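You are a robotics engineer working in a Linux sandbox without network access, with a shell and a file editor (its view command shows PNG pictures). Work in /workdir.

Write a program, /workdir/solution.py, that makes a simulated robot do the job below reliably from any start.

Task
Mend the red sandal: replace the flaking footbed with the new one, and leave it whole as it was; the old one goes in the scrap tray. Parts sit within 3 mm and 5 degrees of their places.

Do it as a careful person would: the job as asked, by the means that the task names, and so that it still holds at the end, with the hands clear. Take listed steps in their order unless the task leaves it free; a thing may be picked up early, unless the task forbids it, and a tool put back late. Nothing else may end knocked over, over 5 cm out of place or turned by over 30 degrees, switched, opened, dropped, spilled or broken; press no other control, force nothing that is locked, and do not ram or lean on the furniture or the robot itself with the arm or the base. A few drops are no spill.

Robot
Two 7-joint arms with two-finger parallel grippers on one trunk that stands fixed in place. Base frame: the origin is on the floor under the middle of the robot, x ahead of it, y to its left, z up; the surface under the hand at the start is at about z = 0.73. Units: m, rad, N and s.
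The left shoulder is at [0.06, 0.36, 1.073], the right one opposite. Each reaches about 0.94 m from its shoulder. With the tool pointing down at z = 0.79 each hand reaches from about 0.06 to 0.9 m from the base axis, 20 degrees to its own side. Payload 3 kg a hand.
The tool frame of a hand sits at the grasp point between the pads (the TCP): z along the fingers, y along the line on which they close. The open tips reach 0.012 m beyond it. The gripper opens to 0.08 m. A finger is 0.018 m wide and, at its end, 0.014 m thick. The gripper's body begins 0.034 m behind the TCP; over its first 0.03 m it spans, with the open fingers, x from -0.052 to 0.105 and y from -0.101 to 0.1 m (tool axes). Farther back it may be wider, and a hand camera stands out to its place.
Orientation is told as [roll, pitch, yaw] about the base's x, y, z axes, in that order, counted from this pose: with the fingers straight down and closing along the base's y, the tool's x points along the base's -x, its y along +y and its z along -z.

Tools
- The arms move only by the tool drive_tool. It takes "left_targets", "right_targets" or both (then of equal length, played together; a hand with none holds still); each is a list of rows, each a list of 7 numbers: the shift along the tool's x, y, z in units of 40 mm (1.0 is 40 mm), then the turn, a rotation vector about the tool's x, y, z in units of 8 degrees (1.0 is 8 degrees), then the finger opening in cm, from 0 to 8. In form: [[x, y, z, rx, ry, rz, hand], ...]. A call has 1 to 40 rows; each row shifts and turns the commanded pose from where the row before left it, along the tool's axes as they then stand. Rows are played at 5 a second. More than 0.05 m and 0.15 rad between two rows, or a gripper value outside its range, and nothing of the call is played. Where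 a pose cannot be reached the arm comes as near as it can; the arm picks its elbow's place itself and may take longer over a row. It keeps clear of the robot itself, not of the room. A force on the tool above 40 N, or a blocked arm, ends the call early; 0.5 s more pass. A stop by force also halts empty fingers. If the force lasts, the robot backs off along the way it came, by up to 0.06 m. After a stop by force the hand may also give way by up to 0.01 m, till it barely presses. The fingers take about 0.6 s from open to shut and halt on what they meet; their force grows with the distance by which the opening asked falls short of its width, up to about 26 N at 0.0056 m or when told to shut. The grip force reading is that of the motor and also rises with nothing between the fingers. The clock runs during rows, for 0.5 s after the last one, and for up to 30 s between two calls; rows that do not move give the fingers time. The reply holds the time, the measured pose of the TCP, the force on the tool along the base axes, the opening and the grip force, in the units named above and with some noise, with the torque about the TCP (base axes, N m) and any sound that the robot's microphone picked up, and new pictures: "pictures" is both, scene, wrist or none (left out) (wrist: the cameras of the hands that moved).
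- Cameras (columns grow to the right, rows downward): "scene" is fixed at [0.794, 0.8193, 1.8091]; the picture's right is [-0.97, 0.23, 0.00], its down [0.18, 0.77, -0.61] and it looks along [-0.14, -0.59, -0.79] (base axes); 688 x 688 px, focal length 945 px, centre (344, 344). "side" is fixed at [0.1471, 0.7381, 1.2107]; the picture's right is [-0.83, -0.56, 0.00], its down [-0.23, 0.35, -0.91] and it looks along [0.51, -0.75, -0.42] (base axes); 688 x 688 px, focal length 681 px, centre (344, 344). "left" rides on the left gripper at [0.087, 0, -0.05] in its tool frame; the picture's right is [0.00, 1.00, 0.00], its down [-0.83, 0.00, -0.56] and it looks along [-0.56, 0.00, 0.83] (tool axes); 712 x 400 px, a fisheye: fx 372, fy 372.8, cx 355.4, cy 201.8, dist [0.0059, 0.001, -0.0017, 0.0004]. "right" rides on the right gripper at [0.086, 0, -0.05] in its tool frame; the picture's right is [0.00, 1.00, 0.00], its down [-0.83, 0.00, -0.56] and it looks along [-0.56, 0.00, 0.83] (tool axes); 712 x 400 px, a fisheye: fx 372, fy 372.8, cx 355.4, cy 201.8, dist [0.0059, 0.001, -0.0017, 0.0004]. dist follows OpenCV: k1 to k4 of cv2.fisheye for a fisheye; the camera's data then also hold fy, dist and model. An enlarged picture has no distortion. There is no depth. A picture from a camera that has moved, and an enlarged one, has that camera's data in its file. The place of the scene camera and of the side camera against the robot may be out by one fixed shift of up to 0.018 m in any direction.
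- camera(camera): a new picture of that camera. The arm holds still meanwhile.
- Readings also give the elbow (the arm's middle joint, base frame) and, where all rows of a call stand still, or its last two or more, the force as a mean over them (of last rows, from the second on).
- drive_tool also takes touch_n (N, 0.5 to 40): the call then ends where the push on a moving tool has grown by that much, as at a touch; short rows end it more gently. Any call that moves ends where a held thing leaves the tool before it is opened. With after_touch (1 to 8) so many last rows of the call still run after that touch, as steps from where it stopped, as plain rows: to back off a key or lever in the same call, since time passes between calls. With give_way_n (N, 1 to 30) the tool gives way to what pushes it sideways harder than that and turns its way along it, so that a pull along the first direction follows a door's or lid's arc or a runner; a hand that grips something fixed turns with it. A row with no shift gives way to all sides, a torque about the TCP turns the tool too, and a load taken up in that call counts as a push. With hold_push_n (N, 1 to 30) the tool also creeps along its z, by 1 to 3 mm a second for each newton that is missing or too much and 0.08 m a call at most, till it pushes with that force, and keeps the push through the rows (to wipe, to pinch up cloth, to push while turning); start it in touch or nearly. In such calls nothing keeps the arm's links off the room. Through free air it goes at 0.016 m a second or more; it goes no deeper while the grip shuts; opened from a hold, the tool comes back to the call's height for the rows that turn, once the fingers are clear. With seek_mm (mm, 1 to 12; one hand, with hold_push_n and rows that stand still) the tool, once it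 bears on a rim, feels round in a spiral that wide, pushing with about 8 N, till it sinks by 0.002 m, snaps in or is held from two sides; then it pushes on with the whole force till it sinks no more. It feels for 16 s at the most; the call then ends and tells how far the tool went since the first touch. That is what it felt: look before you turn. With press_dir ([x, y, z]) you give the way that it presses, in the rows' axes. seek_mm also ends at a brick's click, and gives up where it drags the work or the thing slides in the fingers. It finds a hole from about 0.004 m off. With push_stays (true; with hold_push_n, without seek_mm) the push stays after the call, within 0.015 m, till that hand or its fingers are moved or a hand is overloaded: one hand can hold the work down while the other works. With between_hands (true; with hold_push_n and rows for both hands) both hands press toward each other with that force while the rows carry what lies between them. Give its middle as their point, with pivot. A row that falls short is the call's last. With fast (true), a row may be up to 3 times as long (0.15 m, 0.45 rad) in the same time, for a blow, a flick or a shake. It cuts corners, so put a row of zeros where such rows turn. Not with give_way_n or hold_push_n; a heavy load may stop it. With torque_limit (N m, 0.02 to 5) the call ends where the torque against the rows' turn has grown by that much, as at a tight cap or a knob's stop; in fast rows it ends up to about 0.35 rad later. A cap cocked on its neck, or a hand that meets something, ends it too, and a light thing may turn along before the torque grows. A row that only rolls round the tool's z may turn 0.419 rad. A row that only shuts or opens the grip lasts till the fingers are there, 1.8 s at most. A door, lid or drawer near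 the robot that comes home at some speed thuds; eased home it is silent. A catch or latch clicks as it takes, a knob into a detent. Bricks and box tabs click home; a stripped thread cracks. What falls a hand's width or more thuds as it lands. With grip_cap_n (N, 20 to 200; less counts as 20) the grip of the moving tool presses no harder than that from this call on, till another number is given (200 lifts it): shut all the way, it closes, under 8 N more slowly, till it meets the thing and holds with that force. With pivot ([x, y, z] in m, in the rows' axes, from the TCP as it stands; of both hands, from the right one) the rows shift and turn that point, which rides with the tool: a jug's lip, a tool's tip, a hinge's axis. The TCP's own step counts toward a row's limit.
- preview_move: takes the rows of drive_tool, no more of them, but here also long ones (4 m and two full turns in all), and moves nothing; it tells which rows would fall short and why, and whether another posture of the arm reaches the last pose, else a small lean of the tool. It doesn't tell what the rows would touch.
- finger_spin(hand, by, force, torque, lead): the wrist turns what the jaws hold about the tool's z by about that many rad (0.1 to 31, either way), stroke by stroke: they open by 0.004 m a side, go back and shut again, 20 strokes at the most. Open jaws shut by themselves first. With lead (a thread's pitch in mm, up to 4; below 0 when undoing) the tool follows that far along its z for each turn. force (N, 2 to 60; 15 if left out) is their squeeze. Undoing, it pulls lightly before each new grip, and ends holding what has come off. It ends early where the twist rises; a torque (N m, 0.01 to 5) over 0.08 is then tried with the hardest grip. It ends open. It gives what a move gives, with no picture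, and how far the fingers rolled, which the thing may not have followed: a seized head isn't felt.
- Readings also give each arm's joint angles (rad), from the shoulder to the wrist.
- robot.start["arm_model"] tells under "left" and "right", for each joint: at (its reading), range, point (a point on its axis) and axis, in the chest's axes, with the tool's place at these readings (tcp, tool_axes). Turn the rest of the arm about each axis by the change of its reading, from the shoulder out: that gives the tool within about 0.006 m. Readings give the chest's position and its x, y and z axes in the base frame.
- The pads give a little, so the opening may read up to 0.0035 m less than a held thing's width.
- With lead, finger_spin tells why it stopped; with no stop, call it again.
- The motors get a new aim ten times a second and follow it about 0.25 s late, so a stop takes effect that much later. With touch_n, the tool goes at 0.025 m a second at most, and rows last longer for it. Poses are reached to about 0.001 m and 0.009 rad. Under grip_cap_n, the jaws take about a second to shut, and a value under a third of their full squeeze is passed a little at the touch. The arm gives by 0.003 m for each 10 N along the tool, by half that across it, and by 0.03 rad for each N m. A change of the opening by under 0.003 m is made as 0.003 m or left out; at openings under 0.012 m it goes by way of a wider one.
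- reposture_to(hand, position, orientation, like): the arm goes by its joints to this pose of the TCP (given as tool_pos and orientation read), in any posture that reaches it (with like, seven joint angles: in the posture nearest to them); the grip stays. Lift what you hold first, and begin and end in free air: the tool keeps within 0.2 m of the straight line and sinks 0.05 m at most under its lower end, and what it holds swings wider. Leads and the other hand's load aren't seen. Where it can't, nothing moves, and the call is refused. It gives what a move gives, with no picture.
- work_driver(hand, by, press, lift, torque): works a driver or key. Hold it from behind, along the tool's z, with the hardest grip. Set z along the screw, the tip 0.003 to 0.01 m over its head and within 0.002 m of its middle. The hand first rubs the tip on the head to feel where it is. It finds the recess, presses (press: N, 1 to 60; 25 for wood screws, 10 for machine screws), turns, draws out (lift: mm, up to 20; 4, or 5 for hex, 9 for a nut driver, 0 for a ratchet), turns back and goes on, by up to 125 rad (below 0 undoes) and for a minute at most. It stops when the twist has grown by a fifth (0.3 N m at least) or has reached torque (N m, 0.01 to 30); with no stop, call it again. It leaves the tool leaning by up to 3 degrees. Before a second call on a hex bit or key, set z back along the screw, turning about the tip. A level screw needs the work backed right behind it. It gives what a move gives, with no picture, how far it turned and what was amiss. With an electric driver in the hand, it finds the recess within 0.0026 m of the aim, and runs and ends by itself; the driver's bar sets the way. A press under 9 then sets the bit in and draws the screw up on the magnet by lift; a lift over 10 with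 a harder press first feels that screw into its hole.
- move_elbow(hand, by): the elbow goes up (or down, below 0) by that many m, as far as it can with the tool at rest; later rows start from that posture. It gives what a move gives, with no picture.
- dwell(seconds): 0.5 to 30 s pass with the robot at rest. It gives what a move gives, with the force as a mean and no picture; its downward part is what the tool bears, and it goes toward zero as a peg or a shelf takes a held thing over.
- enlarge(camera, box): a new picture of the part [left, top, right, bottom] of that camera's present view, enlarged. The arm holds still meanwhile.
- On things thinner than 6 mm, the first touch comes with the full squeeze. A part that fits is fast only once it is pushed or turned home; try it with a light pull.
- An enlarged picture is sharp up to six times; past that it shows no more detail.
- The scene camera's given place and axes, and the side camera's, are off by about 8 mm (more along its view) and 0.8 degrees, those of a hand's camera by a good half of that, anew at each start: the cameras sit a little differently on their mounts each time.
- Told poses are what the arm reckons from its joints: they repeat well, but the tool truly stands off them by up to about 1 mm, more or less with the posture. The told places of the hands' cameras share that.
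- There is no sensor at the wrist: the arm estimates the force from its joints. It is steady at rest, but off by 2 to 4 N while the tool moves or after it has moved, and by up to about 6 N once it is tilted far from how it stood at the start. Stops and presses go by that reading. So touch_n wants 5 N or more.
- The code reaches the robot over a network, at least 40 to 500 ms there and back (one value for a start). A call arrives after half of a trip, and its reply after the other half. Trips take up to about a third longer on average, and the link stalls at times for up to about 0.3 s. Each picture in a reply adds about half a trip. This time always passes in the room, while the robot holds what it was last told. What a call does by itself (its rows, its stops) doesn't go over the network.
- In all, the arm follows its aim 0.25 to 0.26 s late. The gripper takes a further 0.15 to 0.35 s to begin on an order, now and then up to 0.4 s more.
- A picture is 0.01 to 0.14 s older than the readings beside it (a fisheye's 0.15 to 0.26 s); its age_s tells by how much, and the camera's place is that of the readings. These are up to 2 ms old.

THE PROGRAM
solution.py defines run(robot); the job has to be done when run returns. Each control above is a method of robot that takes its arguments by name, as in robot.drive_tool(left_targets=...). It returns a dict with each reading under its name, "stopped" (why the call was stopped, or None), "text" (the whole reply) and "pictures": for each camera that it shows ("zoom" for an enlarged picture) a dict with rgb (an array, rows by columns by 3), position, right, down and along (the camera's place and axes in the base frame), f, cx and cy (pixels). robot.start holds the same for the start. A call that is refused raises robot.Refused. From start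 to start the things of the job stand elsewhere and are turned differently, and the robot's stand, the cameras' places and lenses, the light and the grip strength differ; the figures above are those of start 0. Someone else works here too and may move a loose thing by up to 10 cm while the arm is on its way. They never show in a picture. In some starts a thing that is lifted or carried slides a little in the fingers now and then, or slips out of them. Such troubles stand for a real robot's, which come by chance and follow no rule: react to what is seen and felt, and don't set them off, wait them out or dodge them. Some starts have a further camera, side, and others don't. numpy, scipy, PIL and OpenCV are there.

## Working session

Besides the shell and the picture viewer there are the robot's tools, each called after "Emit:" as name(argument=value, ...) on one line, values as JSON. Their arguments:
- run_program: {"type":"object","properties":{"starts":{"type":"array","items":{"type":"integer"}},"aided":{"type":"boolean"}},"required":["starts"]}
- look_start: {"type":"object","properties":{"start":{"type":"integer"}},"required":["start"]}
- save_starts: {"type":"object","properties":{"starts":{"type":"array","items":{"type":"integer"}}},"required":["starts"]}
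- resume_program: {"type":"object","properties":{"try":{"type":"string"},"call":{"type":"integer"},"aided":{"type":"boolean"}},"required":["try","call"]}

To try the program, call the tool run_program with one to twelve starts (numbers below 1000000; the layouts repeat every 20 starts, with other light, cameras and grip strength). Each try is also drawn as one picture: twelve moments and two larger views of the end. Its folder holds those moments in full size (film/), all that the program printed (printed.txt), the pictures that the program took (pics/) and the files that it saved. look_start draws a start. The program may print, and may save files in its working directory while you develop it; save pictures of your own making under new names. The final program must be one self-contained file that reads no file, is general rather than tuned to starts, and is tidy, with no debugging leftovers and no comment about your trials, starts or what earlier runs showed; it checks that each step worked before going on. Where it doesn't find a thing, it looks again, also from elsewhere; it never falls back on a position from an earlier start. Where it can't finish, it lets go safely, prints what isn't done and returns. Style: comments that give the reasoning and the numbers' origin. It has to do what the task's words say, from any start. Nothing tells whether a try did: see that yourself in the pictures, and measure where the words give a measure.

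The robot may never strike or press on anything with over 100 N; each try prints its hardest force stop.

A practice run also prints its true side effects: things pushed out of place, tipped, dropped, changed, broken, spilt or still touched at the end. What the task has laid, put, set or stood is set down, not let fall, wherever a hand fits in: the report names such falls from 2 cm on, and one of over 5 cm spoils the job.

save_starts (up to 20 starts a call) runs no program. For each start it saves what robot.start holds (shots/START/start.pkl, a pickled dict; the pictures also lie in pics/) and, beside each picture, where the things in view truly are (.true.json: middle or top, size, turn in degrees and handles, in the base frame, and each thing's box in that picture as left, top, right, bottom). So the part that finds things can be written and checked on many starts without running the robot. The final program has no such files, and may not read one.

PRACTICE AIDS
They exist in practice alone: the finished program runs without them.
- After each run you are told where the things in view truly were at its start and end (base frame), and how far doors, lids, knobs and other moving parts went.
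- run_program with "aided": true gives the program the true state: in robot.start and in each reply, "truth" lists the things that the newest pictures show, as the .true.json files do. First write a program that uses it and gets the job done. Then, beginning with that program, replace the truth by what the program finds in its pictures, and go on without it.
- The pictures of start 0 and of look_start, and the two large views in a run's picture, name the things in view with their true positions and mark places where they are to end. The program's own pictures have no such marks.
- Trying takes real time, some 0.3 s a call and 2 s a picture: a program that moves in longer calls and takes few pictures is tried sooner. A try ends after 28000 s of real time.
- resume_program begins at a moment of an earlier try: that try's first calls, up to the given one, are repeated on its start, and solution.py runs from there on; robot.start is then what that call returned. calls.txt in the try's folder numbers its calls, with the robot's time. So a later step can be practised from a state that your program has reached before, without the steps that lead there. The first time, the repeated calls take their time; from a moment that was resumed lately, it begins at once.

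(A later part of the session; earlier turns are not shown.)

```bash
cd /workdir; sed -n 186,232p src/f_job.py; echo ...; sed -n 275,402p src/f_job.py; echo ...; sed -n 520,720p src/f_job.py
```

```text
    # ----- gripping

    def choose(self, part, targets, grips, hands=None, avoid=NOTHING):
        """The first target, with the best hand and grip, for which the hand fits and reaches
        at both ends. At the target it also keeps off the points to avoid. Best is an early grip
        with 5 mm of room, a wrist far from its stops, and the hand on whose side the work is.
        If a step keeps failing, chance varies the choice."""
        cloud = self.scene.cloud(part)
        usable = [(0.1 * rank + (not self.is_clear(part.pose @ grip.pose, cloud, grip.opening, 5 * MM))
                   + (self.attempt > 1) * self.random.random(), grip)
                  for rank, grip in enumerate(grips) if self.is_clear(part.pose @ grip.pose, cloud, grip.opening)]
        cloud, previews = np.vstack([cloud, avoid]), 0
        for target in islice(targets, 400 if usable else 0):
            def cost(option):
                hand, rank, grip = option
                middle = (part.pose[1, 3] + target[1, 3]) / 2 - self.scene.sandal.pose[1, 3]
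                twist = max(abs(hand.angles(T @ grip.pose)[2] - hand.easy_yaw) for T in (part.pose, target))
                return rank + 2 * max(twist - 100 * DEG, 0) + 20 * max(-hand.side * middle, 0)

            fitting = [(rank, grip) for rank, grip in usable if self.is_clear(target @ grip.pose, cloud, grip.opening)]
            options = [(hand, *option) for hand in hands or self.hands for option in fitting]
            for hand, _, grip in sorted(options, key=cost):
                here, there = part.pose @ grip.pose, target @ grip.pose
                if self.can_work(hand, [here @ BACK, here, there, there @ BACK]):
                    return hand, grip, target
                previews += 1
            if previews > 60:
                break
        raise Cramped(f'no grip on {part.name} serves')

    def take_hold(self, hand, part, grip):
        """Look at a part from above its grip, go down on it and shut the fingers. Where the
        other hand is to come close, the elbow goes out to make room for its forearm."""
        hand.grip, hand.opening = grip, grip.opening
        self.travel(hand, part.pose @ grip.pose @ BACK)
        hand.swing_elbow(0.5 if self.scene.is_fast(part) else 0)
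        self.track(part, self.look(hand, None if part in self.scene.seated else part))
        pose = part.pose @ grip.pose
        hand.move(pose @ shift(z=-55 * MM))
        if hand.creep(pose):
            raise Setback(f'something is in the way at {part.name}')
        hand.settle(pose, 0.8 * MM)
        hand.set_fingers(0)
        if abs(hand.gap - grip.width) > 4 * MM:
            raise Setback(f'the fingers missed {part.name}')
        hand.load, hand.hold = part, inv(hand.pose) @ part.pose

...
    def pick(self, part, targets, grips=None, avoid=NOTHING):
        """Grip a part and draw it straight up, 2 mm past the posts' tips; returns the hand and
        the target that it can bring the part to. A cap holds on with about 5 N, more than the
        sandal weighs, so the other hand holds the sandal down meanwhile."""
        scene, fast, hands = self.scene, self.scene.is_fast(part), None
        if fast:
            part.pose = scene.sandal.pose @ part.seat
            grips, hands = part.grips[:1], [self.left if part.seat[1, 3] > 0 else self.right]
        hand, grip, target = self.choose(part, targets, grips or part.grips, hands, avoid)
        self.take_hold(hand, part, grip)
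        holder, low = self.other(hand), hand.pose
        if fast:
            self.hold_down(holder, part)
            self.pop_off(hand)
        if hand.drive(hand.path(hand.pose, raised(low, 17 * MM), 2 * MM)):
            raise Setback(f'{part.name} did not come up')
        scene.set_seated(part, False)
        if fast:
            holder.move(raised(holder.pose, 8 * MM), stride=2 * MM)
            holder.move(holder.pose @ BACK)
            self.rest(holder)
        if abs(hand.gap - grip.width) > 5 * MM:
            raise Setback(f'{part.name} slipped in the fingers')
        return hand, target

    def see_hold(self, hand, views):
        """Measure how the part sits in the fingers; returns whether it is seen there. The foam
        pad is squashed to their opening, which reads 1.4 mm less than the width they hold."""
        scene, part, tool = self.scene, hand.load, views[0].tool
        squash = np.diag([1, (hand.gap + 1.4 * MM) / (36 * MM) if part is scene.pad else 1, 1, 1])
        for spreads in ((FIRM, SLID), (SLID, SLID * [3, 1, 2, 1, 4, 1])):
            pose, support = fit_tightest(part.mesh, tool @ squash @ hand.hold, views, spreads, tool @ squash,
                                         scene.shapes(part, scene.sandal))
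            if support > SEEN:
                hand.hold = inv(tool @ squash) @ pose
                part.pose = tool @ hand.hold
                return True
        return False

    def let_go(self, hand):
        """Open, back off along the fingers and look at the part from there."""
        part = hand.load
        self.scene.put(part, hand.pose @ hand.hold)
        hand.load = None
        hand.set_fingers(hand.grip.opening)
        hand.move(hand.pose @ BACK, stride=15 * MM)
        return self.look(hand, part)

    # ----- moving parts

    def hover(self, hand, base, place):
        """Bring the held part over a place on the sandal or the tray, 7 mm higher than posts
        and rim, and measure both. The new footbed will hide the sole, so it stops short first."""
        part = hand.load

        def over():
            return raised(base.pose @ place, 41 * MM - place[2, 3]) @ inv(hand.hold)

        if part is self.scene.new:
            self.travel(hand, shift(y=hand.side * 0.11) @ over(), land=False)
            views = self.look(hand)
            self.see_hold(hand, views)
            self.track(base, views)
        self.travel(hand, over())
        views = self.look(hand, part)
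        if not self.see_hold(hand, views):
            raise Setback(f'{part.name} is not to be seen in the fingers')
        if part is not self.scene.new:
            self.track(base, views)
        # Fingertips that come 2 mm too deep at the very end only stop the hand that much early.
        lowest = raised(base.pose @ place @ inv(hand.hold), 2 * MM)
        if not self.is_clear(lowest, self.scene.cloud(part), hand.grip.opening, 0):
            raise Setback(f'{part.name} has slid too far in the fingers')
        hand.move(over())
        hand.settle(over(), 0.35 * MM)

    def free_places(self, part, roomy=False):
        """Poses on bare table with 35 mm of room around the part, the nearest first. Or the roomiest,
        others each time and facing along x, the way in which a hand is freest to lean."""
        scene = self.scene
        room = scene.room(part)
        pitch = 0.045 if roomy else 0.015
        places = level(np.mgrid[0.28:0.8:pitch, -0.6:0.6:pitch].reshape(2, -1).T, scene.height)
        places = places[room(places) > 35 * MM]
        cost = np.linalg.norm(places - part.pose[:3, 3], axis=1)
        if roomy:
            cost += 0.2 * self.random.random(len(places)) - 10 * room(places)
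        strap = part in (scene.toe, scene.ankle)
        if strap:
            # It is too tall to pass a footbed over, so it keeps off the lane between tray and new footbed.
            lane = np.linspace(scene.sandal.pose[:3, 3], [scene.tray.pose[:3, 3], scene.new.pose[:3, 3]], 30)
            cost += 4 * np.maximum(0.18 - cKDTree(lane.reshape(-1, 3)).query(places)[0], 0)
        if strap or roomy:
            # A hand that has no choice of yaw needs its whole span between the part and the leaflet.
            cost += 4 * np.maximum(0.21 - cKDTree(scene.fixtures).query(places)[0], 0)
        quarters = np.array([0, 90, -90, 180]) * DEG
        yaws = quarters[[0, 3, 1, 2]] if roomy else heading(part.pose) + quarters[:4 if part.round else 1]
        outline = part.mesh.cloud[::len(part.mesh.cloud) // 100 + 1]
        poses = (shift(*place) @ turn(z=yaw) for place in places[np.argsort(cost)] for yaw in yaws)
        return (T for T in poses if room(apply(T, outline)).min() > 35 * MM)

    def tray_places(self, part):
        """Poses along the middle of the tray, the lesser turn first. The fingertips reach 6.5 mm
        below a footbed, so it is let go 9 mm over the tray's floor, which is 4 mm thick."""
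        return sorted((self.scene.tray.pose @ shift(z=13 * MM) @ turn(z=yaw) for yaw in (0, np.pi)),
                      key=lambda T: angle(T, part.pose))

    def put_down(self, hand, target):
        """Lower the held part to 1 mm over a pose, or till it or the hand is about to touch."""
        part = hand.load

        def release():
            pose = raised(target, MM) @ inv(hand.hold)
            lowest = apply(pose, corners(hand_boxes(hand.grip.opening)))[:, 2].min()
            return raised(pose, max(self.scene.height + MM - lowest, 0))

        self.travel(hand, raised(release(), 10 * MM))
        self.see_hold(hand, self.look(hand, part))
        hand.creep(release())
        views = self.let_go(hand)
        part.pose = target
        return views

    def set_aside(self, part):
        """Take a part off the sandal and stand it on the table."""
        hand, target = self.pick(part, self.free_places(part), avoid=apply(self.scene.tray.pose, TRAY_LID))
        self.track(part, self.put_down(hand, target))

...
    def back_off(self, hand):
        """Free a hand of all but a part that it carries. A part that is down on its seat stays
        there, since a cap that has clicked unheard would take the sandal along."""
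        scene, part = self.scene, hand.load
        if part:
            # Fingers that have just lost their part need another moment to shut.
            hand.set_fingers(0)
            scene.put(part, hand.pose @ hand.hold)
            if hand.gap > 1.5 * MM and part is not scene.sandal and scene.misfit(part)[0] > 5 * MM:
                scene.set_seated(part, False)
                return hand.unwind()
        hand.load = None
        if hand.opening == 0 and hand.gap > 1.5 * MM:
            hand.set_fingers(min(hand.gap + 16 * MM, 80 * MM))
        if hand.pose[2, 3] < scene.height + 0.12:
            hand.drive(hand.path(hand.pose, hand.pose @ BACK, 15 * MM))
        hand.unwind()

    def berths(self, part):
        """Where a footbed is better off than on the table: on its stand or in the tray."""
        scene = self.scene
        return [scene.stand] if part is scene.new else self.tray_places(part) if part is scene.old else []

    def unload(self, hand):
        """Put a carried part down, upright if the hand can get it so and else as it is held."""
        scene, part = self.scene, hand.load
        cloud = scene.cloud(part)
        places = list(islice(self.free_places(part), 60))
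        for target in self.berths(part) + places + [T @ part.mesh.toppled(tipping(part.pose)) for T in places]:
            pose = raised(target, 10 * MM) @ inv(hand.hold)
            if self.is_clear(pose, cloud, hand.grip.opening) and self.can_work(hand, [pose]):
                return self.put_down(hand, target)
        raise Setback(f'there is nowhere to put {part.name}')

    def find(self, thing):
        """Look for a thing within 0.16 m of where it was, since it may have been moved by 0.1 m
        or have fallen; failing that, for one that leans on something, and then all over the
        table. Then look at it closely. A part may lie on the table, the stand or the sole."""
        scene, mesh, loose = self.scene, thing.mesh, thing in self.scene.parts
        heights = (1 * MM, 22 * MM) if loose else (0,)

        def looks():
            views = []
            for hand in sorted(self.hands, key=lambda hand: -hand.side * thing.centre[1]):
                if len(views) < 2 and not hand.load:
                    views += self.look_around(hand, thing)
            return views if len(views) > 1 else views + self.survey()

        before, clicked = thing.pose, thing in scene.seated
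        if loose:
            scene.set_seated(thing, False)
        views = looks()
        found = [self.detect(thing, views, thing.rests, heights, 0.16)]
        if loose and found[0][1] < SURE:
            slants = [mesh.toppled(25 * DEG, yaw) for yaw in np.arange(1 if thing.round else 6) * 60 * DEG]
            found.append(self.detect(thing, views, slants, (1 * MM, 14 * MM), 0.16))
        if found[-1][1] < SURE:
            found.append(self.detect(thing, views + self.survey(), thing.rests, heights))
        scene.put(thing, max(found, key=lambda f: f[1])[0])
        views = looks()
        pose, support = self.detect(thing, views, thing.rests, heights, 10 * MM)
        if support < SEEN:
            scene.put(thing, before)
            raise Setback(f'{thing.name} is not to be found')
        if thing.round and abs(pose[2, 2]) > 0.9:
            # Upside down it has the same outline; only the rim of its hole or peg tells.
            flipped = pose @ shift(*mesh.centre) @ turn(y=np.pi) @ shift(*-mesh.centre)
            enlarged = [view for view in views if view.lens.get('model') != 'fisheye']
            pose = max((pose, flipped), key=lambda T: explained(mesh, T, enlarged, scene.shapes(thing)))
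        scene.put(thing, scene.grounded(mesh, pose) if loose else pose)
        if not loose:
            self.track(thing, views)
        elif scene.misfit(thing)[0] < 10 * MM:
            self.track(scene.sandal, views)
            scene.set_seated(thing, scene.sits_right(thing) and (clicked or thing not in scene.caps))

    def regrip(self, part):
        """Take a part to a roomy place, and on the way turn a toppled one back about the line between
        the pads; returns whether a hand could. At the table the hand can lean 25 degrees towards its
        camera and 45 away from it, and a part on its side rights itself from there. One that is
        upside down would roll back, so the hand leans 62 degrees and lets go up to 19 mm higher."""
        pose, plans = part.pose, [(0, (0, 20, -20, -40), 12 * MM)]
        fall = tipping(pose) if part.hinges and lean(pose) > 30 * DEG else 0.0
        if abs(fall) > 150 * DEG:
            plans.insert(0, (87, (25,), 19 * MM))
        elif abs(fall) > 15 * DEG:
            swing = min(abs(fall) / DEG - 15, 70)
            plans.insert(0, (swing, (swing - 45, 25 - swing), 12 * MM))
        spins = np.arange(0, 360, 30) * DEG if part.round and abs(pose[2, 2]) > 0.9 else [0.0]
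        for swing, tilts, lift in plans:
            ways = part.hinge_grips(fall, tilts) if fall or part.round else part.grips + part.spares
            tipped = part.mesh.toppled(fall - np.sign(fall) * swing * DEG)
            for spin in spins if ways else ():
                part.pose = pose @ turn(z=spin)
                with suppress(Cramped):
                    places = self.berths(part) + list(islice(self.free_places(part, True), 60))
                    hand, target = self.pick(part, [raised(place, lift) @ tipped for place in places], ways)
                    self.put_down(hand, raised(target, -lift))
                    self.find(part)
                    return True
        part.pose = pose
        return False

    def make_way(self, part):
        """Get a part out into the open, sliding the sandal off first if no hand fits beside it.
        Then the sandal goes to the best place there now is. A bare sole offers no grip and stays."""
        sandal = self.scene.sandal
        if part is not sandal and part not in self.scene.seated and not self.regrip(part):
            self.turn_to_work(sandal, part)
            self.regrip(part)
        with suppress(Cramped):
            self.turn_to_work(sandal)

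    def recover(self, thing, setback):
        """Get both hands free, learn again where the sandal and a thing are, and see to it that
        the thing stands upright where a hand can get at it and pull it off."""
        scene = self.scene
        for hand in self.hands:
            self.back_off(hand)
        if self.home is None:
            return
        scene.sandal.lost |= thing is scene.sandal or thing in scene.seated
        for base in (scene.sandal, scene.tray):
            if base.lost:
                self.find(base)
        for hand in self.hands:
            if hand.load:
                self.unload(hand)
        if thing is not scene.sandal:
            self.find(thing)
        if isinstance(setback, Stuck) and scene.old in scene.seated and thing.seat[0, 3] > 0:
            self.pry(thing)
        # Upside down, a part takes two turns; it may have to be brought into the open first.
        for count in range(6):
            if lean(thing.pose) > TOPPLED or (isinstance(setback, Cramped) and count == 0):
                self.make_way(thing)
        if lean(thing.pose) > TOPPLED:
            raise Setback(f'{thing.name} cannot be stood up')

    # ----- the whole

    def insist(self, action, thing):
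        """Do a step, and after a setback recover and repeat it. Returns whether it got done."""
        latest = None
        for attempt in range(ATTEMPTS):
            self.attempt = attempt
            try:
                if attempt:
                    self.recover(thing, latest)
                action(thing)
                return True
            except self.setbacks as setback:
                latest = setback
                print(f'Setback: {setback}.')
        return False

    def clear_hands(self):
        """Put down what is held and take both hands away, as far as that can be done."""
        for move in (self.back_off, lambda hand: hand.load and self.unload(hand), self.rest):
            for hand in self.hands:
                with suppress(*self.setbacks):
                    move(hand)

    def mend(self):
        """The caps hold the straps, and the pad's peg goes through the footbed into the sole. The
        front caps go first, since the hand that bears on their strap could lever them about."""
        scene = self.scene
        stack = scene.caps + [scene.ankle, scene.toe, scene.pad]
        steps = ([('find', self.get_bearings, scene.sandal), ('turn', self.turn_to_work, scene.sandal)]
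                 + [('take off', self.set_aside, part) for part in stack]
                 + [('throw out', self.scrap, scene.old)]
                 + [('put on', self.put_on, part) for part in [scene.new] + stack[::-1]]
                 + [('put back', self.put_back, scene.sandal)])
        while steps and self.insist(*steps[0][1:]):
            steps.pop(0)
        self.clear_hands()
        print('Not done: ' + ', '.join(f'{verb} {thing.name}' for verb, _, thing in steps) if steps else 'Done.')


def run(robot):
    Job(robot).mend()
```

```bash
cd /workdir; cat src/b_parts.py; cat src/e_scene.py
```

```text
# ---------------------------------------------------------------------------------------------
# The things of the job. All sizes are in mm and were measured in the hand cameras' pictures.
# Each thing's origin is the middle of its underside; x points to the toe.
# ---------------------------------------------------------------------------------------------

POSTS = [(55, 58), (55, -58), (-60, 49), (-60, -49)]
SOLE_TOP, FOOTBED_TOP, TAB_TOP = 19, 24, 27
OUTLINE = np.array([pair.split(',') for pair in """
    122.5,7.1 120.9,12.4 117.3,18.2 111.3,24.6 103.2,31.6 96,36.5 88.3,40.6 80.5,43.1
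    72.5,44.4 68.8,46.6 67.1,49.2 65.7,51.7 65.2,59.8 63.9,63.4 61.7,65.6 59.4,67.4 54.4,68.5
    49.3,66.8 45.9,63.5 44.5,59.6 44.3,52.4 43.6,49.3 42,46.3 39.2,44.1 1.3,30.7 -16.7,25.7
    -26.2,23.8 -36.9,24.1 -42.4,25.3 -46.1,27.1 -48.1,30.1 -49.5,33.2 -49.4,49.5 -50.9,54.3
    -53.7,57.2 -57.1,59.1 -60.4,59.4 -64.2,58.7 -67.1,56.5 -69.5,53.6 -70.4,49.9 -70.8,41.4
    -72.4,38.5 -74.7,35.7 -79.5,34.1 -92.2,34.3 -99,33 -106.3,29.8 -112.9,24.3 -117.2,18.8
    -120.2,12.8 -122.3,4.9 -122.5,-2.4 -121.6,-8.5 -119.5,-14.5 -116.5,-19.9 -112.1,-25.2
    -106.1,-30 -98.8,-33.1 -91.6,-34.3 -79.5,-34.1 -75.2,-35.6 -73,-37.9 -71,-40.9 -70.4,-50
    -69.6,-53.6 -66.7,-56.9 -63.8,-58.8 -60.8,-59.4 -57.8,-59.2 -54.9,-58 -52.5,-56.3
    -50.9,-54 -49.6,-50.9 -49.5,-39.5 -48.2,-35.3 -46.1,-32.9 -43.3,-30.8 -40,-30.3
    -36.4,-30.1 -25,-31.9 38.2,-45.6 41.1,-47.4 43.3,-50.5 44.3,-53.5 44.6,-60.2 46.5,-64.5
    50.4,-67.4 55.3,-68.6 60.6,-66.9 62.7,-64.9 64.5,-62.6 65.5,-59 65.5,-48.7 67.8,-43.8
    71.4,-41.3 80.5,-38.3 87.7,-34.8 94.8,-30.1 102.9,-23.1 110.6,-15.3 117.7,-6.3 121.4,0.8
    """.split()], float)


def subdivided(outline, longest):
    return np.vstack([np.linspace(a, b, int(np.linalg.norm(b - a) // longest) + 1, endpoint=False)
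                      for a, b in zip(outline, np.roll(outline, -1, axis=0))])


def sole_solids():
    """The footbed's outline with a scalloped waist, on a thin dark outsole, with four posts."""
    x, y = subdivided(OUTLINE, 6).T
    waist = np.where((x > -45) & (x < 40), 20.8 + (x + 10) ** 2 / 75, np.inf)
    outline = np.c_[x, np.clip(y, -waist, waist)]
    post = lathe([(2.8, 0), (2.8, 12), (1.5, 15)], BRASS, n=12)
    return ([plate(outline, [], (4, SOLE_TOP), BROWN, RED), block((-105, 90), (-19, 19), (0, 4), BLANK)]
            + [moved(post, *place, SOLE_TOP) for place in POSTS])


def footbed_solids(paint):
    holes = [circle(x, y, 3.5, 12) for x, y in POSTS] + [circle(-90, 0, 8.9)]
    vertices, faces, paints = plate(subdivided(OUTLINE, 9), holes, (0.2, 4.9), paint, ANY)
    toe = (vertices[faces, 0].mean(1) > 66) & (paints == paint)
    return [(vertices, faces, np.where(toe, RED, paints))]


def tab_solids(x, y, root, back, front):
    """A strap's two flat tabs, each with a hole for a post at (x, +-y)."""
    a = np.linspace(0.15, np.pi - 0.15, 11)
    end = np.c_[x + 10.5 * np.cos(a), y + 10.5 * np.sin(a)]
    outline = subdivided(np.vstack([[(back, root), (front, root)], end]), 8)
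    tab = plate(outline, [circle(x, y, 3.55, 12)], (0, 3), RED, RED)
    return [tab, mirrored(tab)]


def toe_strap_solids():
    """An arch that widens towards its top, with a pale stripe down the middle."""
    u = np.linspace(0, np.pi, 29)
    u -= 0.175 * np.sin(4 * u)
    y, z = 45 * np.sign(np.cos(u)) * abs(np.cos(u)) ** 0.66, 40.7 * abs(np.sin(u)) ** 0.85
    along = unit(np.gradient(np.c_[y, z], axis=0))
    inner = np.c_[y - 2.2 * along[:, 1], np.maximum(z + 2.2 * along[:, 0], 0)]
    half = 14.6 + 4.4 * z / 40.7
    rings = [np.c_[k * half, y, z] for k in (-1, -0.34, 0.34, 1)] + [np.c_[k * half, inner] for k in (1, -1)]
    return [loft(np.stack(rings, 1), [RED, WHITE, RED, RED, DARK, RED])] + tab_solids(0, 58, 44, -14.8, 14.8)


def band_solid(path, z, closed=False):
    """Upright leather, 1.9 mm thick and lined inside, along an anticlockwise path."""
    along = unit(np.roll(path, -1, axis=0) - np.roll(path, 1, axis=0) if closed else np.gradient(path, axis=0))
    inner = path - 1.9 * along[:, ::-1] * [1, -1]
    rings = [level(path, z[0]), level(path, z[1]), level(inner, z[1]), level(inner, z[0])]
    return loft(np.stack(rings, 1), [RED, RED, DARK, RED], closed)


def ankle_strap_solids():
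    """A heel cup, two uprights and an oval ring with a buckle."""
    ring = band_solid(circle(0, 0, 1, 36) * [41.2, 31.2] + [1, 0], (52, 64), closed=True)
    heel = circle(0, 0, 1, 36)[9:28] * [37.6, 33.1] + [-3.9, 0]
    cup = band_solid(np.vstack([[(32, 30.9), (2, 33)], heel, [(2, -33), (32, -30.9)]]), (0, 23.7))
    upright = loft([level([(x, y), (x + 14, y), (x + 14, y - 1.9), (x, y - 1.9)], z)
                    for x, y, z in [(-3.4, 32.9, 23.7), (-5.4, 32, 52)]], [RED, RED, DARK, RED], ends=(BLANK, BLANK))
    buckle = block((7, 26), (-36, -30), (49, 65), BLANK)
    return [ring, cup, upright, mirrored(upright), buckle] + tab_solids(18, 49, 31, 2.6, 33.1)


def tray_solids():
    """A shallow pan with a rolled rim. Its foot is rounded and in shadow, so it shows no edge."""
    def rim(inset, z):
        corner = circle(135, 78.5, 14 - inset, 16)[:5]
        return level(np.vstack([corner, corner[::-1] * [-1, 1], -corner, corner[::-1] * [1, -1]]), z)
    rings = [rim(9, 0), rim(1.5, 25), rim(0, 27), rim(1.5, 29), rim(4, 29), rim(11, 4)]
    return [loft(rings, [[BLANK]] + [[GREY]] * 4, ends=(GREY, GREY))]


def finger_solids():
    """One finger in the tool frame, its pad's face at y = 0: a dark pad on a white shank."""
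    corner = circle(4, 6.6, 4.8, 16)[:5]
    half = np.vstack([[(8.8, -6.2)], corner])
    profile = np.vstack([half, half[::-1] * [-1, 1]])
    n = len(profile)
    tip = loft([np.insert(profile, 1, y, axis=1) for y in (0, 9.3, 14.1)],
               [[DARK] * n, [WHITE] * (n - 1) + [BLANK]], ends=(DARK, WHITE))
    shank = loft([level([(-9, a), (9, a), (9, b), (-9, b)], z) for a, b, z in [(8.3, 16, -6.3), (20, 36, -34)]], BLANK)
    return [tip, shank]


# Points that fill the wooden stand, 150 by 38 by 16, under the middle of the new footbed.
STAND = np.mgrid[-78:79:4, -22:23:4, -16:1:8].reshape(3, -1).T * MM
TRAY_RIM = np.array([147, 90, 25]) * MM
CAP_PROFILE = [(0.3, 8), (3, 8), (3, 0), (6.8, 0), (6.8, 8), (6.6, 10.1), (3.6, 11.7), (0.5, 12.1)]
PAD_PROFILE = [(8, 0), (8, 5), (17.7, 5), (17.9, 13.6), (10, 14.6), (1, 15)]

FINGER = Mesh(finger_solids(), 1.0)
# ---------------------------------------------------------------------------------------------
# What is where
# ---------------------------------------------------------------------------------------------

class Grip:
    """A tool pose in a part's frame, and the part's width between the pads there."""

    def __init__(self, pose, width):
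        self.pose, self.width = pose, width
        # 8 mm of room beside each pad cover the errors of sight and of the arm many times.
        self.opening = min(width + 16 * MM, 80 * MM)

    def moved(self, T):
        return Grip(T @ self.pose, self.width)


def grips(contact, width, yaws, tilts, depths):
    """Grips, best first. The pads bear on the contact, where the part has that width, and the
    fingertips reach beyond it by one of the depths (mm and degrees)."""
    return [Grip(shift(*np.array(contact) * MM) @ pointing(yaw * DEG, tilt * DEG) @ shift(z=depth * MM - FINGERTIP),
                 width * MM) for tilt in tilts for depth in depths for yaw in yaws]


class Thing:
    """A shape and its pose. A part has also a seat on the sole and grips, and for after a fall: the
    angles about its y axis at which it may lie, hinges (contact, width and depth of a grip that
    closes along that axis and can turn it back), and spare grips to get it out of a tight spot."""

    def __init__(self, name, mesh, symmetry=1, seat=None, grips=(), falls=(), hinges=(), spares=()):
        self.name, self.mesh, self.symmetry = name, mesh, symmetry
        self.seat, self.grips, self.hinges, self.spares = seat, grips, hinges, list(spares)
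        self.rests = [np.eye(4)] + [mesh.toppled(fall * DEG) for fall in falls]
        self.pose, self.lost = None, False

    def hinge_grips(self, fall, tilts):
        """Grips on the hinges, tilted from the vertical of the part as it lies, that keep the
        gripper's body and camera off the part itself."""
        ways = [grip.moved(shift(*np.array(contact) * MM) @ turn(y=-fall)) for contact, width, depth in self.hinges
                for grip in grips((0, 0, 0), width, (0, 180), tilts, (depth,))]
        return [grip for grip in ways if clearance(BULK, grip.pose, self.mesh.cloud) > 0]

    @property
    def centre(self):
        return apply(self.pose, self.mesh.centre)

    @property
    def round(self):
        return self.symmetry > 2


class Scene:
    """The things of the job, which of them sit on the sole, and what else is on the table."""

    def __init__(self):
        def seat(x, y, z, yaw=0):
            return shift(x * MM, y * MM, z * MM) @ turn(z=yaw * DEG)

        all_round = sorted(range(-150, 181, 30), key=abs)
        # Sole and stand are cut away under a footbed's waist, so the fingers can reach below it
        # there. The shallow grips are for a footbed that has fallen.
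        waist = grips((-22, -3.5, 2.5), 61, (0, 180), (0,), (9, 4, 1.5, 0.5))
        # Where it has fallen between other things, the heel or one of the four lugs may be free.
        ends = grips((-89, 0, 2.5), 68.5, (0, 180), (0,), (4, 1.5, 0.5))
        for x, y in POSTS:
            ends += grips((x, y + 2 * np.sign(y), 2.5), 21, (90, -90), (0,), (4, 1.5, 0.5))
        self.old, self.new = (Thing(name, Mesh(footbed_solids(paint), 2), 1, seat(0, 0, SOLE_TOP), waist, spares=ends)
                              for name, paint in (('the old footbed', BROWN), ('the new footbed', CREAM)))
        self.pad = Thing('the heel pad', Mesh([lathe(PAD_PROFILE, BLUE, n=32)], 1.5, creases=True), 12,
                         seat(-90, 0, SOLE_TOP), grips((0, 0, 9), 34, all_round, (0, 20), (2.5,)),
                         (90, 180), [((0, 0, 7.5), 34, 0.5)])
        # A toppled strap can be taken between the tip of a tab and the inside of the wall over it.
        self.toe = Thing('the toe strap', Mesh(toe_strap_solids(), 1.5), 2,
                         seat(55, 0, FOOTBED_TOP), grips((0, 0, 39), 36.5, (90, -90), (0, 20, -20), (10,)),
                         (55, 84, 180), [((0, y, 1.5), 26.5, 4) for y in (55, -55)])
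        self.ankle = Thing('the ankle strap', Mesh(ankle_strap_solids(), 1.5), 1,
                           seat(-78, 0, FOOTBED_TOP), grips((-4, 0, 58), 64.5, (0, 180), (0, 20, -20), (6,)),
                           (80, -90), [((-4, 0, 58), 64.5, 2)] + [((18, y, 1.5), 29.5, 4) for y in (45, -45)])
        # A cap's first grip leans outwards, since the straps stand 10 to 15 mm from it.
        cap = Mesh([lathe(CAP_PROFILE, [[BLANK]] + [[BRASS]] * 6)], 1, creases=True)
        self.caps = [Thing(f'the {"left" if y > 0 else "right"} {"front" if x > 0 else "rear"} cap', cap, 12,
                           seat(x, y, TAB_TOP, -90 * np.sign(y)), grips((0, 0, 6), 13, all_round, (18, 0), (1.5,)),
                           (90, 130, 180), [((0, 0, 6), 13, 0.5)])
                     for x, y in POSTS]
        self.sandal = Thing('the sandal', None)
        self.tray = Thing('the scrap tray', Mesh(tray_solids(), 4), 2)
        self.parts = [self.old, self.new, self.pad, self.toe, self.ankle] + self.caps
        self.seated = [part for part in self.parts if part is not self.new]
        self._assemblies = {}
        self.update_sandal()
        self.height = TABLE_HEIGHT
        # The new footbed's first pose, where its stand stays.
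        self.stand = None
        self.taken, self.fixtures = np.zeros((0, 2)), np.zeros((0, 3))

    def assembly(self, *without):
        """The sole with the parts that sit on it, as one mesh."""
        parts = tuple(part for part in self.parts if part in self.seated and part not in without)
        if parts not in self._assemblies:
            solids = [moved(solid, *part.seat[:3, 3] / MM) for part in parts for solid in part.mesh.solids]
            self._assemblies[parts] = Mesh(sole_solids() + solids, 2)
        return self._assemblies[parts]

    def update_sandal(self):
        """Its shape follows from the parts on it. It is held by the toe strap, or else by the
        footbed; both drag the sole along by its posts."""
        sandal = self.sandal
        sandal.mesh, sandal.grips = self.assembly(), []
        for handle in (self.old, self.new, self.toe):
            if handle in self.seated:
                sandal.grips = [grip.moved(handle.seat) for grip in handle.grips[:2]]

    def put(self, thing, pose):
        """Note where a thing is; the sandal takes its parts along."""
        thing.pose = pose
        if thing is self.sandal:
            for part in self.seated:
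                part.pose = pose @ part.seat

    def set_seated(self, part, seated):
        self.seated = [other for other in self.seated if other is not part] + ([part] if seated else [])
        self.update_sandal()
        self.put(self.sandal, self.sandal.pose)

    def misfit(self, part):
        """How far a part is from its seat: a distance and an angle."""
        seat = self.sandal.pose @ part.seat
        return distance(part.pose, seat), lean(inv(seat) @ part.pose) if part.round else angle(part.pose, seat)

    def sits_right(self, part):
        """The task allows 3 mm and 5 degrees; 1 mm and 2 degrees of that go to the measurement."""
        off, turned = self.misfit(part)
        return off < 2 * MM and turned < 3 * DEG

    def is_fast(self, part):
        """Whether a part is a cap so far down on its post that it may have clicked."""
        return part in self.caps and self.misfit(part)[0] < 4 * MM

    def is_scrapped(self):
        """Whether the old footbed lies flat, all of it inside the tray's rim and below it."""
        points = apply(inv(self.tray.pose) @ self.old.pose, self.old.mesh.vertices)
        return (abs(points) < TRAY_RIM).all()

    def grounded(self, mesh, pose):
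        """Views from above tell a height to 4 mm only. What is that near the table, or the
        tray's floor 4 mm over it, lies on it."""
        in_tray = (abs(apply(inv(self.tray.pose) @ pose, mesh.centre)[:2]) < TRAY_RIM[:2]).all()
        gap = apply(pose, mesh.vertices)[:, 2].min() - self.height - 4 * MM * in_tray
        return raised(pose, -gap) if abs(gap) < 5 * MM else pose

    def shapes(self, *without):
        """Mesh and pose of everything known, less some things."""
        shapes = [(thing.mesh, thing.pose) for thing in self.parts + [self.tray]
                  if thing not in self.seated + list(without)]
        if self.sandal not in without:
            shapes.append((self.assembly(*without), self.sandal.pose))
        return [(mesh, pose) for mesh, pose in shapes if pose is not None]

    def cloud(self, without=None):
        """Points on everything that a hand could hit, less one thing."""
        stand = [] if self.stand is None else [apply(self.stand, STAND)]
        return np.vstack([self.fixtures] + stand + [apply(pose, mesh.cloud) for mesh, pose in self.shapes(without)])

    def room(self, without=None):
        """A function that gives, for points, how far the bare table reaches around each."""
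        tree = cKDTree(np.vstack([self.taken, self.cloud(without)[:, :2]]))
        return lambda points: tree.query(points[..., :2], distance_upper_bound=0.1)[0].clip(0, 0.1)

    def map_table(self, views):
        """Mark where no view shows bare table and no known thing lies. Beyond the table's near
        edge that is a wall or the leaflet, whose face rises 2.75 to 1 up to 0.265 m."""
        cell = 5 * MM
        x, y = np.meshgrid(np.arange(0.15, 1.15, cell), np.arange(-0.8, 0.8, cell), indexing='ij')
        cells = np.stack([x, y, np.full_like(x, self.height)], -1)
        self.fixtures = np.zeros((0, 3))
        bare = cKDTree(self.cloud()[:, :2]).query(cells[..., :2], distance_upper_bound=0.1)[0] < 10 * MM
        for view in views:
            bare |= pick_up(view.colour(TABLE) * view.unblocked(), view.project(cells), outside=0) > 0.6
        # Joints and scuffs in the planks are narrower than 25 mm, and so are green specks elsewhere.
        for operation in (cv2.MORPH_CLOSE, cv2.MORPH_OPEN):
            bare = cv2.morphologyEx(bare.astype(np.uint8), operation, np.ones((5, 5)))
        patches = cv2.connectedComponents(bare)[1]
        bare = patches == np.bincount(patches[bare > 0]).argmax()
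        self.taken = cells[~bare][:, :2]
        edge = np.percentile(x[bare.argmax(0), 0][abs(y[0]) < 0.35], 90)
        tops = np.minimum(3 * (x - np.maximum.accumulate(np.where(bare, x, -1), axis=0)), 0.275)
        rim = ~bare & (x > edge + 0.02) & (cv2.dilate(bare.astype(np.uint8), np.ones((41, 41))) > 0)
        rim[1::2] = rim[:, 1::2] = False
        self.fixtures = np.vstack([(cells + (tops - drop)[..., None] * UP)[rim & (tops > drop)]
                                   for drop in np.arange(0, 0.275, 0.035)])
```

```bash
cd /workdir; sed -n '/^\[452 /,/^\[490 /p' runs/064_start5/spy.txt | cut -c1-200 | head -50; ls runs/064_start5/pics | awk -F_ '$1>=456 && $1<=470' | grep png | head -30; sed -n 456,470p runs/064_start5/calls.txt | cut -c1-200
```

```text
[452 809s]   regrip by left [  -0.  -24. -179.] -> [   0.   45. -180.] [ 0.5   -0.285  0.747]
[454 814s]     reposture left -0.024 [0.307, 0.1491, 1.1059] 
[455 815s]   fit 454 track toe strap sup 0.67 moved [-1.6 -1.2  0.1] [ 0.1 -0.3  0.1] err [-1.8 -0.4  1. ] yaw 1/0 tilt 84/83
[457 820s]   creep left  at [ 0.556 -0.154  0.752] [  -0.  -23. -179.] off [ 0.4  0.3 -0.7] F 3.4
[459 823s]   shut left gap 26.1 gf 21.6
[462 829s]   fit 455 see_hold toe strap sup 0.76 moved [ 0.8  0.2 -1.4] [ 1.4 -0.4 -0.3] err [-0.9  0.3  0.3] yaw 1/1 tilt 15/15
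[462 829s]   fit 456 see_hold toe strap sup 0.77 moved [ 0.9  0.2 -1.5] [ 1.3 -0.5 -0.6] err [-0.9  0.4  0.4] yaw 1/1 tilt 15/15
[463 832s]   creep left  at [ 0.493 -0.34   0.747] [   1.   45. -181.] off [ 0.1 -0.2  0.2] F 1.5
[466 834s] find ['the toe strap'] real 949
[468 837s]     reposture left -0.515 [0.1549, 0.184, 1.331] 
[469 839s]     reposture left -0.176 [0.183, 0.21, 1.336] 
[470 840s]     reposture left 0.023 [0.197, 0.224, 1.336] 
[472 844s]     reposture left -0.262 [0.1319, 0.3602, 1.3922] 
[481 857s]   fit 457 detect toe strap sup 0.10 moved [ 6.  -3.6 -5.4] [-0.   0.  -2.9] err [24.  15.1  2. ] yaw -3/-37 tilt 15/83
[481 857s]   fit 458 detect toe strap sup 0.10 moved [ 3.4 -3.2 -8.4] [-1.9  5.5 -0.7] err [23.3 16.3 -1.6] yaw -1/-37 tilt 21/83
[481 857s]   fit 459 detect toe strap sup 0.08 moved [4.4 5.4 4.6] [ 0.  -0.  -0.5] err [-86.   91.7   9.9] yaw 170/-37 tilt 0/83
[481 857s]   fit 460 detect toe strap sup 0.08 moved [ 6.   5.5 -0.9] [ 6.1 -6.7  0.3] err [-86.8  89.7   4.1] yaw 171/-37 tilt 9/83
[481 857s]   fit 461 detect toe strap sup 0.11 moved [ 1.5 -9.5 -1.7] [0.  0.  6.3] err [  0.4 -12.5   3.6] yaw 126/-37 tilt 0/83
[481 857s]   fit 462 detect toe strap sup 0.14 moved [-4.8  3.2 -0.3] [6.4 4.3 6.6] err [-4.3 -2.   4.8] yaw 127/-37 tilt 8/83
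[481 857s]   fit 463 detect toe strap sup 0.07 moved [ 4.   6.4 -3. ] [-0.  -0.   3.8] err [65.3 39.2  2.2] yaw 64/-37 tilt 0/83
[481 857s]   fit 464 detect toe strap sup 0.07 moved [ 2.   3.2 -2.3] [-7.   2.5 -0.6] err [64.3 38.5  2.8] yaw 60/-37 tilt 7/83
[481 857s]   fit 465 detect toe strap sup 0.21 moved [-4.3 -2.2  6.4] [-0.1  0.   3. ] err [-4.8  4.4 15.1] yaw -37/-37 tilt 55/83
[481 857s]   fit 466 detect toe strap sup 0.60 moved [-2.2 -4.5  1.7] [17.1 22.   2.8] err [ 0.1 -0.1  1.1] yaw -37/-37 tilt 83/83
[481 857s]   fit 467 detect toe strap sup 0.09 moved [ 6.6 -6.3 -3.3] [ 0.   0.  -4.1] err [-66.7   0.7   5.3] yaw -154/-37 tilt 55/83
[481 857s]   fit 468 detect toe strap sup 0.09 moved [ 6.7 -8.1 -4.1] [-6.4  1.2 -0.3] err [-65.8  -0.7   5.7] yaw -150/-37 tilt 51/83
[481 857s]   fit 469 detect toe strap sup 0.14 moved [ 1.9  1.7 -4.9] [ 0.   0.  -2.5] err [-8.8 -1.7  3.8] yaw -73/-37 tilt 55/83
[481 857s]   fit 470 detect toe strap sup 0.17 moved [-2.3  3.5  5.6] [ 7.4 12.  -2.5] err [-10.9  -1.2  10.7] yaw -72/-37 tilt 66/83
[481 857s]   fit 471 detect toe strap sup 0.60 moved [ 0.4  2.2 -0.9] [-0.2 -0.1  2.9] err [ 0.  -0.1  1. ] yaw -37/-37 tilt 84/83
[481 857s]   fit 472 detect toe strap sup 0.61 moved [ 0.5  2.1 -1.1] [-0.9 -0.6  2.9] err [ 0.1 -0.1  1.1] yaw -37/-37 tilt 83/83
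[481 857s]   fit 473 detect toe strap sup 0.08 moved [-2.1  3.3  1.2] [-0.  -0.   0.6] err [-92.8 -71.2   3. ] yaw 151/-37 tilt 84/83
[481 857s]   fit 474 detect toe strap sup 0.10 moved [-0.6  3.1  0.7] [-4.  -9.9  0.8] err [-91.4 -71.5  -1.3] yaw 151/-37 tilt 95/83
[481 857s]   fit 475 detect toe strap sup 0.11 moved [ 2.8  3.1 -2.6] [ 0.  -0.  -3.7] err [-61.8   1.1  -0.8] yaw -144/-37 tilt 84/83
[481 857s]   fit 476 detect toe strap sup 0.11 moved [ 3.8  1.7 -0.1] [ 6.4  0.1 -4.1] err [-60.9  -0.4   0.3] yaw -144/-37 tilt 88/83
[481 857s]   fit 477 detect toe strap sup 0.10 moved [-3.4 -2.7 -3.8] [0.  0.  7.8] err [-102.8   21.1    1.2] yaw 178/-37 tilt 180/83
[481 857s]   fit 478 detect toe strap sup 0.09 moved [-0.9 -3.2 -2. ] [-0.4  3.5  8.1] err [-101.6   20.4    3.1] yaw 178/-37 tilt 176/83
[481 857s]   fit 479 detect toe strap sup 0.11 moved [12.  -3.6  0.2] [ 0.   0.  -7.2] err [-114.3   55.9    5.2] yaw 43/-37 tilt 180/83
[481 857s]   fit 480 detect toe strap sup 0.10 moved [4.8 3.4 4.4] [ 3.9  4.4 -6.4] err [-122.9   64.4    9.5] yaw 44/-37 tilt 174/83
[481 857s]   fit 481 detect toe strap sup 0.15 moved [ 0.6 -6.4 -3.8] [-0.   0.  -0.6] err [-107.8   53.1    1.2] yaw -1/-37 tilt 180/83
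[481 857s]   fit 482 detect toe strap sup 0.17 moved [ 8.3 -4.8 -1.5] [-0.9 11.5 -0.4] err [-104.1   54.5    3.9] yaw -0/-37 tilt 169/83
[481 857s]   fit 483 detect toe strap sup 0.06 moved [ 1.5 -1.1 -0.6] [-0.  0.  1.] err [62.9 40.6 25.6] yaw 81/-37 tilt 0/83
[481 857s]   fit 484 detect toe strap sup 0.07 moved [ 0.2 -2.  -5.6] [-2.1 -8.4  3.2] err [58.5 40.4 20.5] yaw 83/-37 tilt 9/83
[481 857s]   fit 485 detect toe strap sup 0.16 moved [11.2  1.   0.7] [-0.  -0.   1.3] err [188.7 -19.9  27. ] yaw 1/-37 tilt 0/83
[481 857s]   fit 486 detect toe strap sup 0.16 moved [5.7 2.5 4.3] [-1.2  4.6  2.2] err [184.8 -17.9  30.6] yaw 2/-37 tilt 5/83
[481 857s]   fit 487 detect toe strap sup 0.13 moved [-6.6  0.8 -1.1] [-0.   0.   3.1] err [-7.7  6.8 25.2] yaw 143/-37 tilt 0/83
[481 857s]   fit 488 detect toe strap sup 0.14 moved [-8.3  1.7 -3.3] [1.  6.8 4.3] err [-7.   7.4 22.8] yaw 145/-37 tilt 7/83
[481 857s]   fit 489 detect toe strap sup 0.21 moved [-6.9 -0.5 -1.9] [-0.   0.1  2.7] err [-7.5  6.  27.7] yaw -37/-37 tilt 55/83
[481 857s]   fit 490 detect toe strap sup 0.29 moved [-5.7 -2.5  1.5] [13.3 11.2  3.8] err [-4.3  2.2 25.7] yaw -37/-37 tilt 72/83
[481 857s]   fit 491 detect toe strap sup 0.09 moved [ 5.6 -3.4 -3.5] [0.  0.  0.5] err [-58.2   2.4  26.2] yaw -149/-37 tilt 55/83
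[481 857s]   fit 492 detect toe strap sup 0.10 moved [  5.2  -4.5 -14.4] [-3.   0.2 -0.3] err [-58.6   2.1  15.7] yaw -150/-37 tilt 53/83
[481 857s]   fit 493 detect toe strap sup 0.10 moved [-1.  -0.6 -1.4] [-0.   0.  -2.2] err [159.  -13.   28.3] yaw 28/-37 tilt 55/83
457_right.png
460_right.png
456 816.0 s drive_tool
457 820.1 s drive_tool
458 821.1 s drive_tool
459 822.7 s drive_tool
460 825.2 s drive_tool
461 829.3 s drive_tool
462 829.3 s camera
463 831.6 s drive_tool
464 832.7 s drive_tool
465 834.5 s drive_tool
466 834.5 s camera
467 837.4 s drive_tool
468 838.7 s reposture_to
469 840.0 s reposture_to
470 841.1 s reposture_to
```

```bash
cd /workdir; cat src/d_hand.py | sed -n 1,140p; cat dev/build.sh
```

```text
# ---------------------------------------------------------------------------------------------
# The hands
# ---------------------------------------------------------------------------------------------

DOWN = turn(y=np.pi)
FINGERTIP = 12 * MM
# All joints but the third, which rolls the upper arm.
BUT_ROLL = np.arange(7) != 2


class Setback(Exception):
    """A step did not go as planned."""


class Cramped(Setback):
    """No hand fits where it would have to go."""


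class Stuck(Setback):
    """A cap holds on harder than the fingers can pull."""


def pointing(yaw, tilt=0.0):
    """The tool's axes with the fingers down. At yaw 0 they close along y and the camera is on
    the robot's side; a positive tilt leans the hand over towards its camera."""
    return turn(z=yaw) @ turn(y=-tilt) @ DOWN


def aimed(point, yaw, elevation, reach):
    """The tool pose from which its camera looks down at a point."""
    axes = pointing(yaw, np.arcsin(MOUNT[2, 2]) - elevation)
    return shift(*point) @ axes @ shift(*-apply(MOUNT, [0, 0, reach]))


def raised(T, height):
    return shift(z=height) @ T


# The room that a hand takes up, as (low corner, high corner) in the tool frame, from the gripper's
# description and from pictures of it: body, side box, camera and wrist, each with 4 mm to spare.
BULK = (np.array([[(-20, -101, -110), (20, 101, -34)], [(-52, -16, -82), (-20, 16, -46)],
                  [(20, -13, -100), (109, 13, -49)], [(-55, -55, -300), (55, 55, -105)]]) + [[-4], [4]]) * MM


def hand_boxes(opening):
    """The hand's bulk and its fingers, which flare from the pads to the body."""
    g = opening / MM / 2
    finger = np.array([[(-9, g, -6), (9, g + 14, 12)],
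                       [(-9, g + 8, -20), (9, g + 26, -6)],
                       [(-10, g + 14, -34), (10, g + 36, -20)]]) * MM
    return np.concatenate([finger, np.sort(finger * [1, -1, 1], axis=1), BULK])


def corners(boxes):
    return np.concatenate([boxes[:, np.array(k), [0, 1, 2]] for k in np.ndindex(2, 2, 2)])


def clearance(boxes, pose, points):
    """The least distance between boxes at a pose and a cloud of points."""
    local = apply(inv(pose), points)
    near = ((local > boxes.min((0, 1)) - 0.05) & (local < boxes.max((0, 1)) + 0.05)).all(1)
    local = local[near, None]
    outside = np.maximum(np.maximum(boxes[:, 0] - local, local - boxes[:, 1]), 0)
    return np.sqrt((outside ** 2).sum(2).min(initial=0.05 ** 2))


class Arm:
    """The chain of seven joints, as the robot describes it, in the chest's frame."""

    def __init__(self, model):
        self.at, self.axes, self.points = (np.array(model[key]) for key in ('at', 'axis', 'point'))
        self.limits = np.transpose(model['range'])
        self.tool = shift(*model['tcp']) @ turn(*Rotation.from_matrix(np.transpose(model['tool_axes'])).as_rotvec())

    def chain(self, joints):
        """The tool's pose, and each joint's axis and a point on it; the fourth is the elbow."""
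        T, axes, points = np.eye(4), [], []
        for turned, axis, point in zip(joints - self.at, self.axes, self.points):
            axes.append(T[:3, :3] @ axis)
            points.append(apply(T, point))
            T = T @ shift(*point) @ turn(*axis * turned) @ shift(*-point)
        return T @ self.tool, np.array(axes), np.array(points)

    def is_bound(self, joints, margin):
        """Whether a joint is near a stop, or the forearm has rolled by more than 100 degrees: the
        wrist is then turning over, and comes to its stops on most straight ways."""
        return np.min([joints - self.limits[0], self.limits[1] - joints]) < margin or abs(joints[4]) > 100 * DEG

    def solve(self, joints, goal, free=1):
        """The least change of the free joints that takes the tool to a pose nearby.
        With all of them free, that is also how the arm itself follows a row."""
        for _ in range(3):
            T, axes, points = self.chain(joints)
            miss = np.r_[(goal - T)[:3, 3], Rotation.from_matrix(goal[:3, :3] @ T[:3, :3].T).as_rotvec()]
            slopes = np.c_[np.cross(axes, T[:3, 3] - points), axes].T * free
            joints = joints + np.linalg.pinv(slopes, 0.01) @ miss
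        return joints


class Hand:
    """One arm with its gripper and camera. Both hands share the latest readings."""

    def __init__(self, robot, readings, name):
        self.robot, self.readings, self.name = robot, readings, name
        self.side = 1 if name == 'left' else -1
        self.arm, self.camera = Arm(robot.start['arm_model'][name]), Camera()
        self.chest = self.pose @ inv(self.arm.chain(self.joints)[0])
        self.opening = 80 * MM
        # The wrist turns about 155 degrees either way from this yaw.
        self.easy_yaw = -self.side * 60 * DEG
        # The part in the fingers, the grip on it, and its pose in the tool frame.
        self.load, self.grip, self.hold = None, None, None
        self.sounds = ''

    @property
    def pose(self):
        axes = Rotation.from_euler('xyz', self.readings[self.name + '_orientation'])
        return shift(*self.readings[self.name + '_tool_pos']) @ turn(*axes.as_rotvec()) @ DOWN

    @property
    def joints(self):
        return np.array(self.readings[self.name + '_joint angles'])

    @property
    def gap(self):
        return self.readings[self.name + '_finger_gap']

    @property
    def bearing(self):
        """The upward force on the tool."""
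        return self.readings[self.name + '_ft_force'][2]

    @property
    def shell(self):
        """Points along the edges of the room that the hand takes up, as an obstacle for the other."""
        edges = [np.linspace(*corners(box[None]).reshape(2, 4, 3), 8) for box in hand_boxes(self.opening)]
        return apply(self.pose, np.reshape(edges, (-1, 3)))

    def note(self, reply):
        self.readings.update(reply)
#!/bin/bash
cd /workdir
python3 - "$@" <<'P'
import glob,sys
s='\n\n'.join(open(f).read().rstrip('\n')+'\n' for f in sorted(glob.glob('src/[a-z]_*.py')))
for f in sys.argv[1:]: s+=open('dev/'+f+'.py').read()
open('solution.py','w').write(s); compile(s,'solution.py','exec')
P
```

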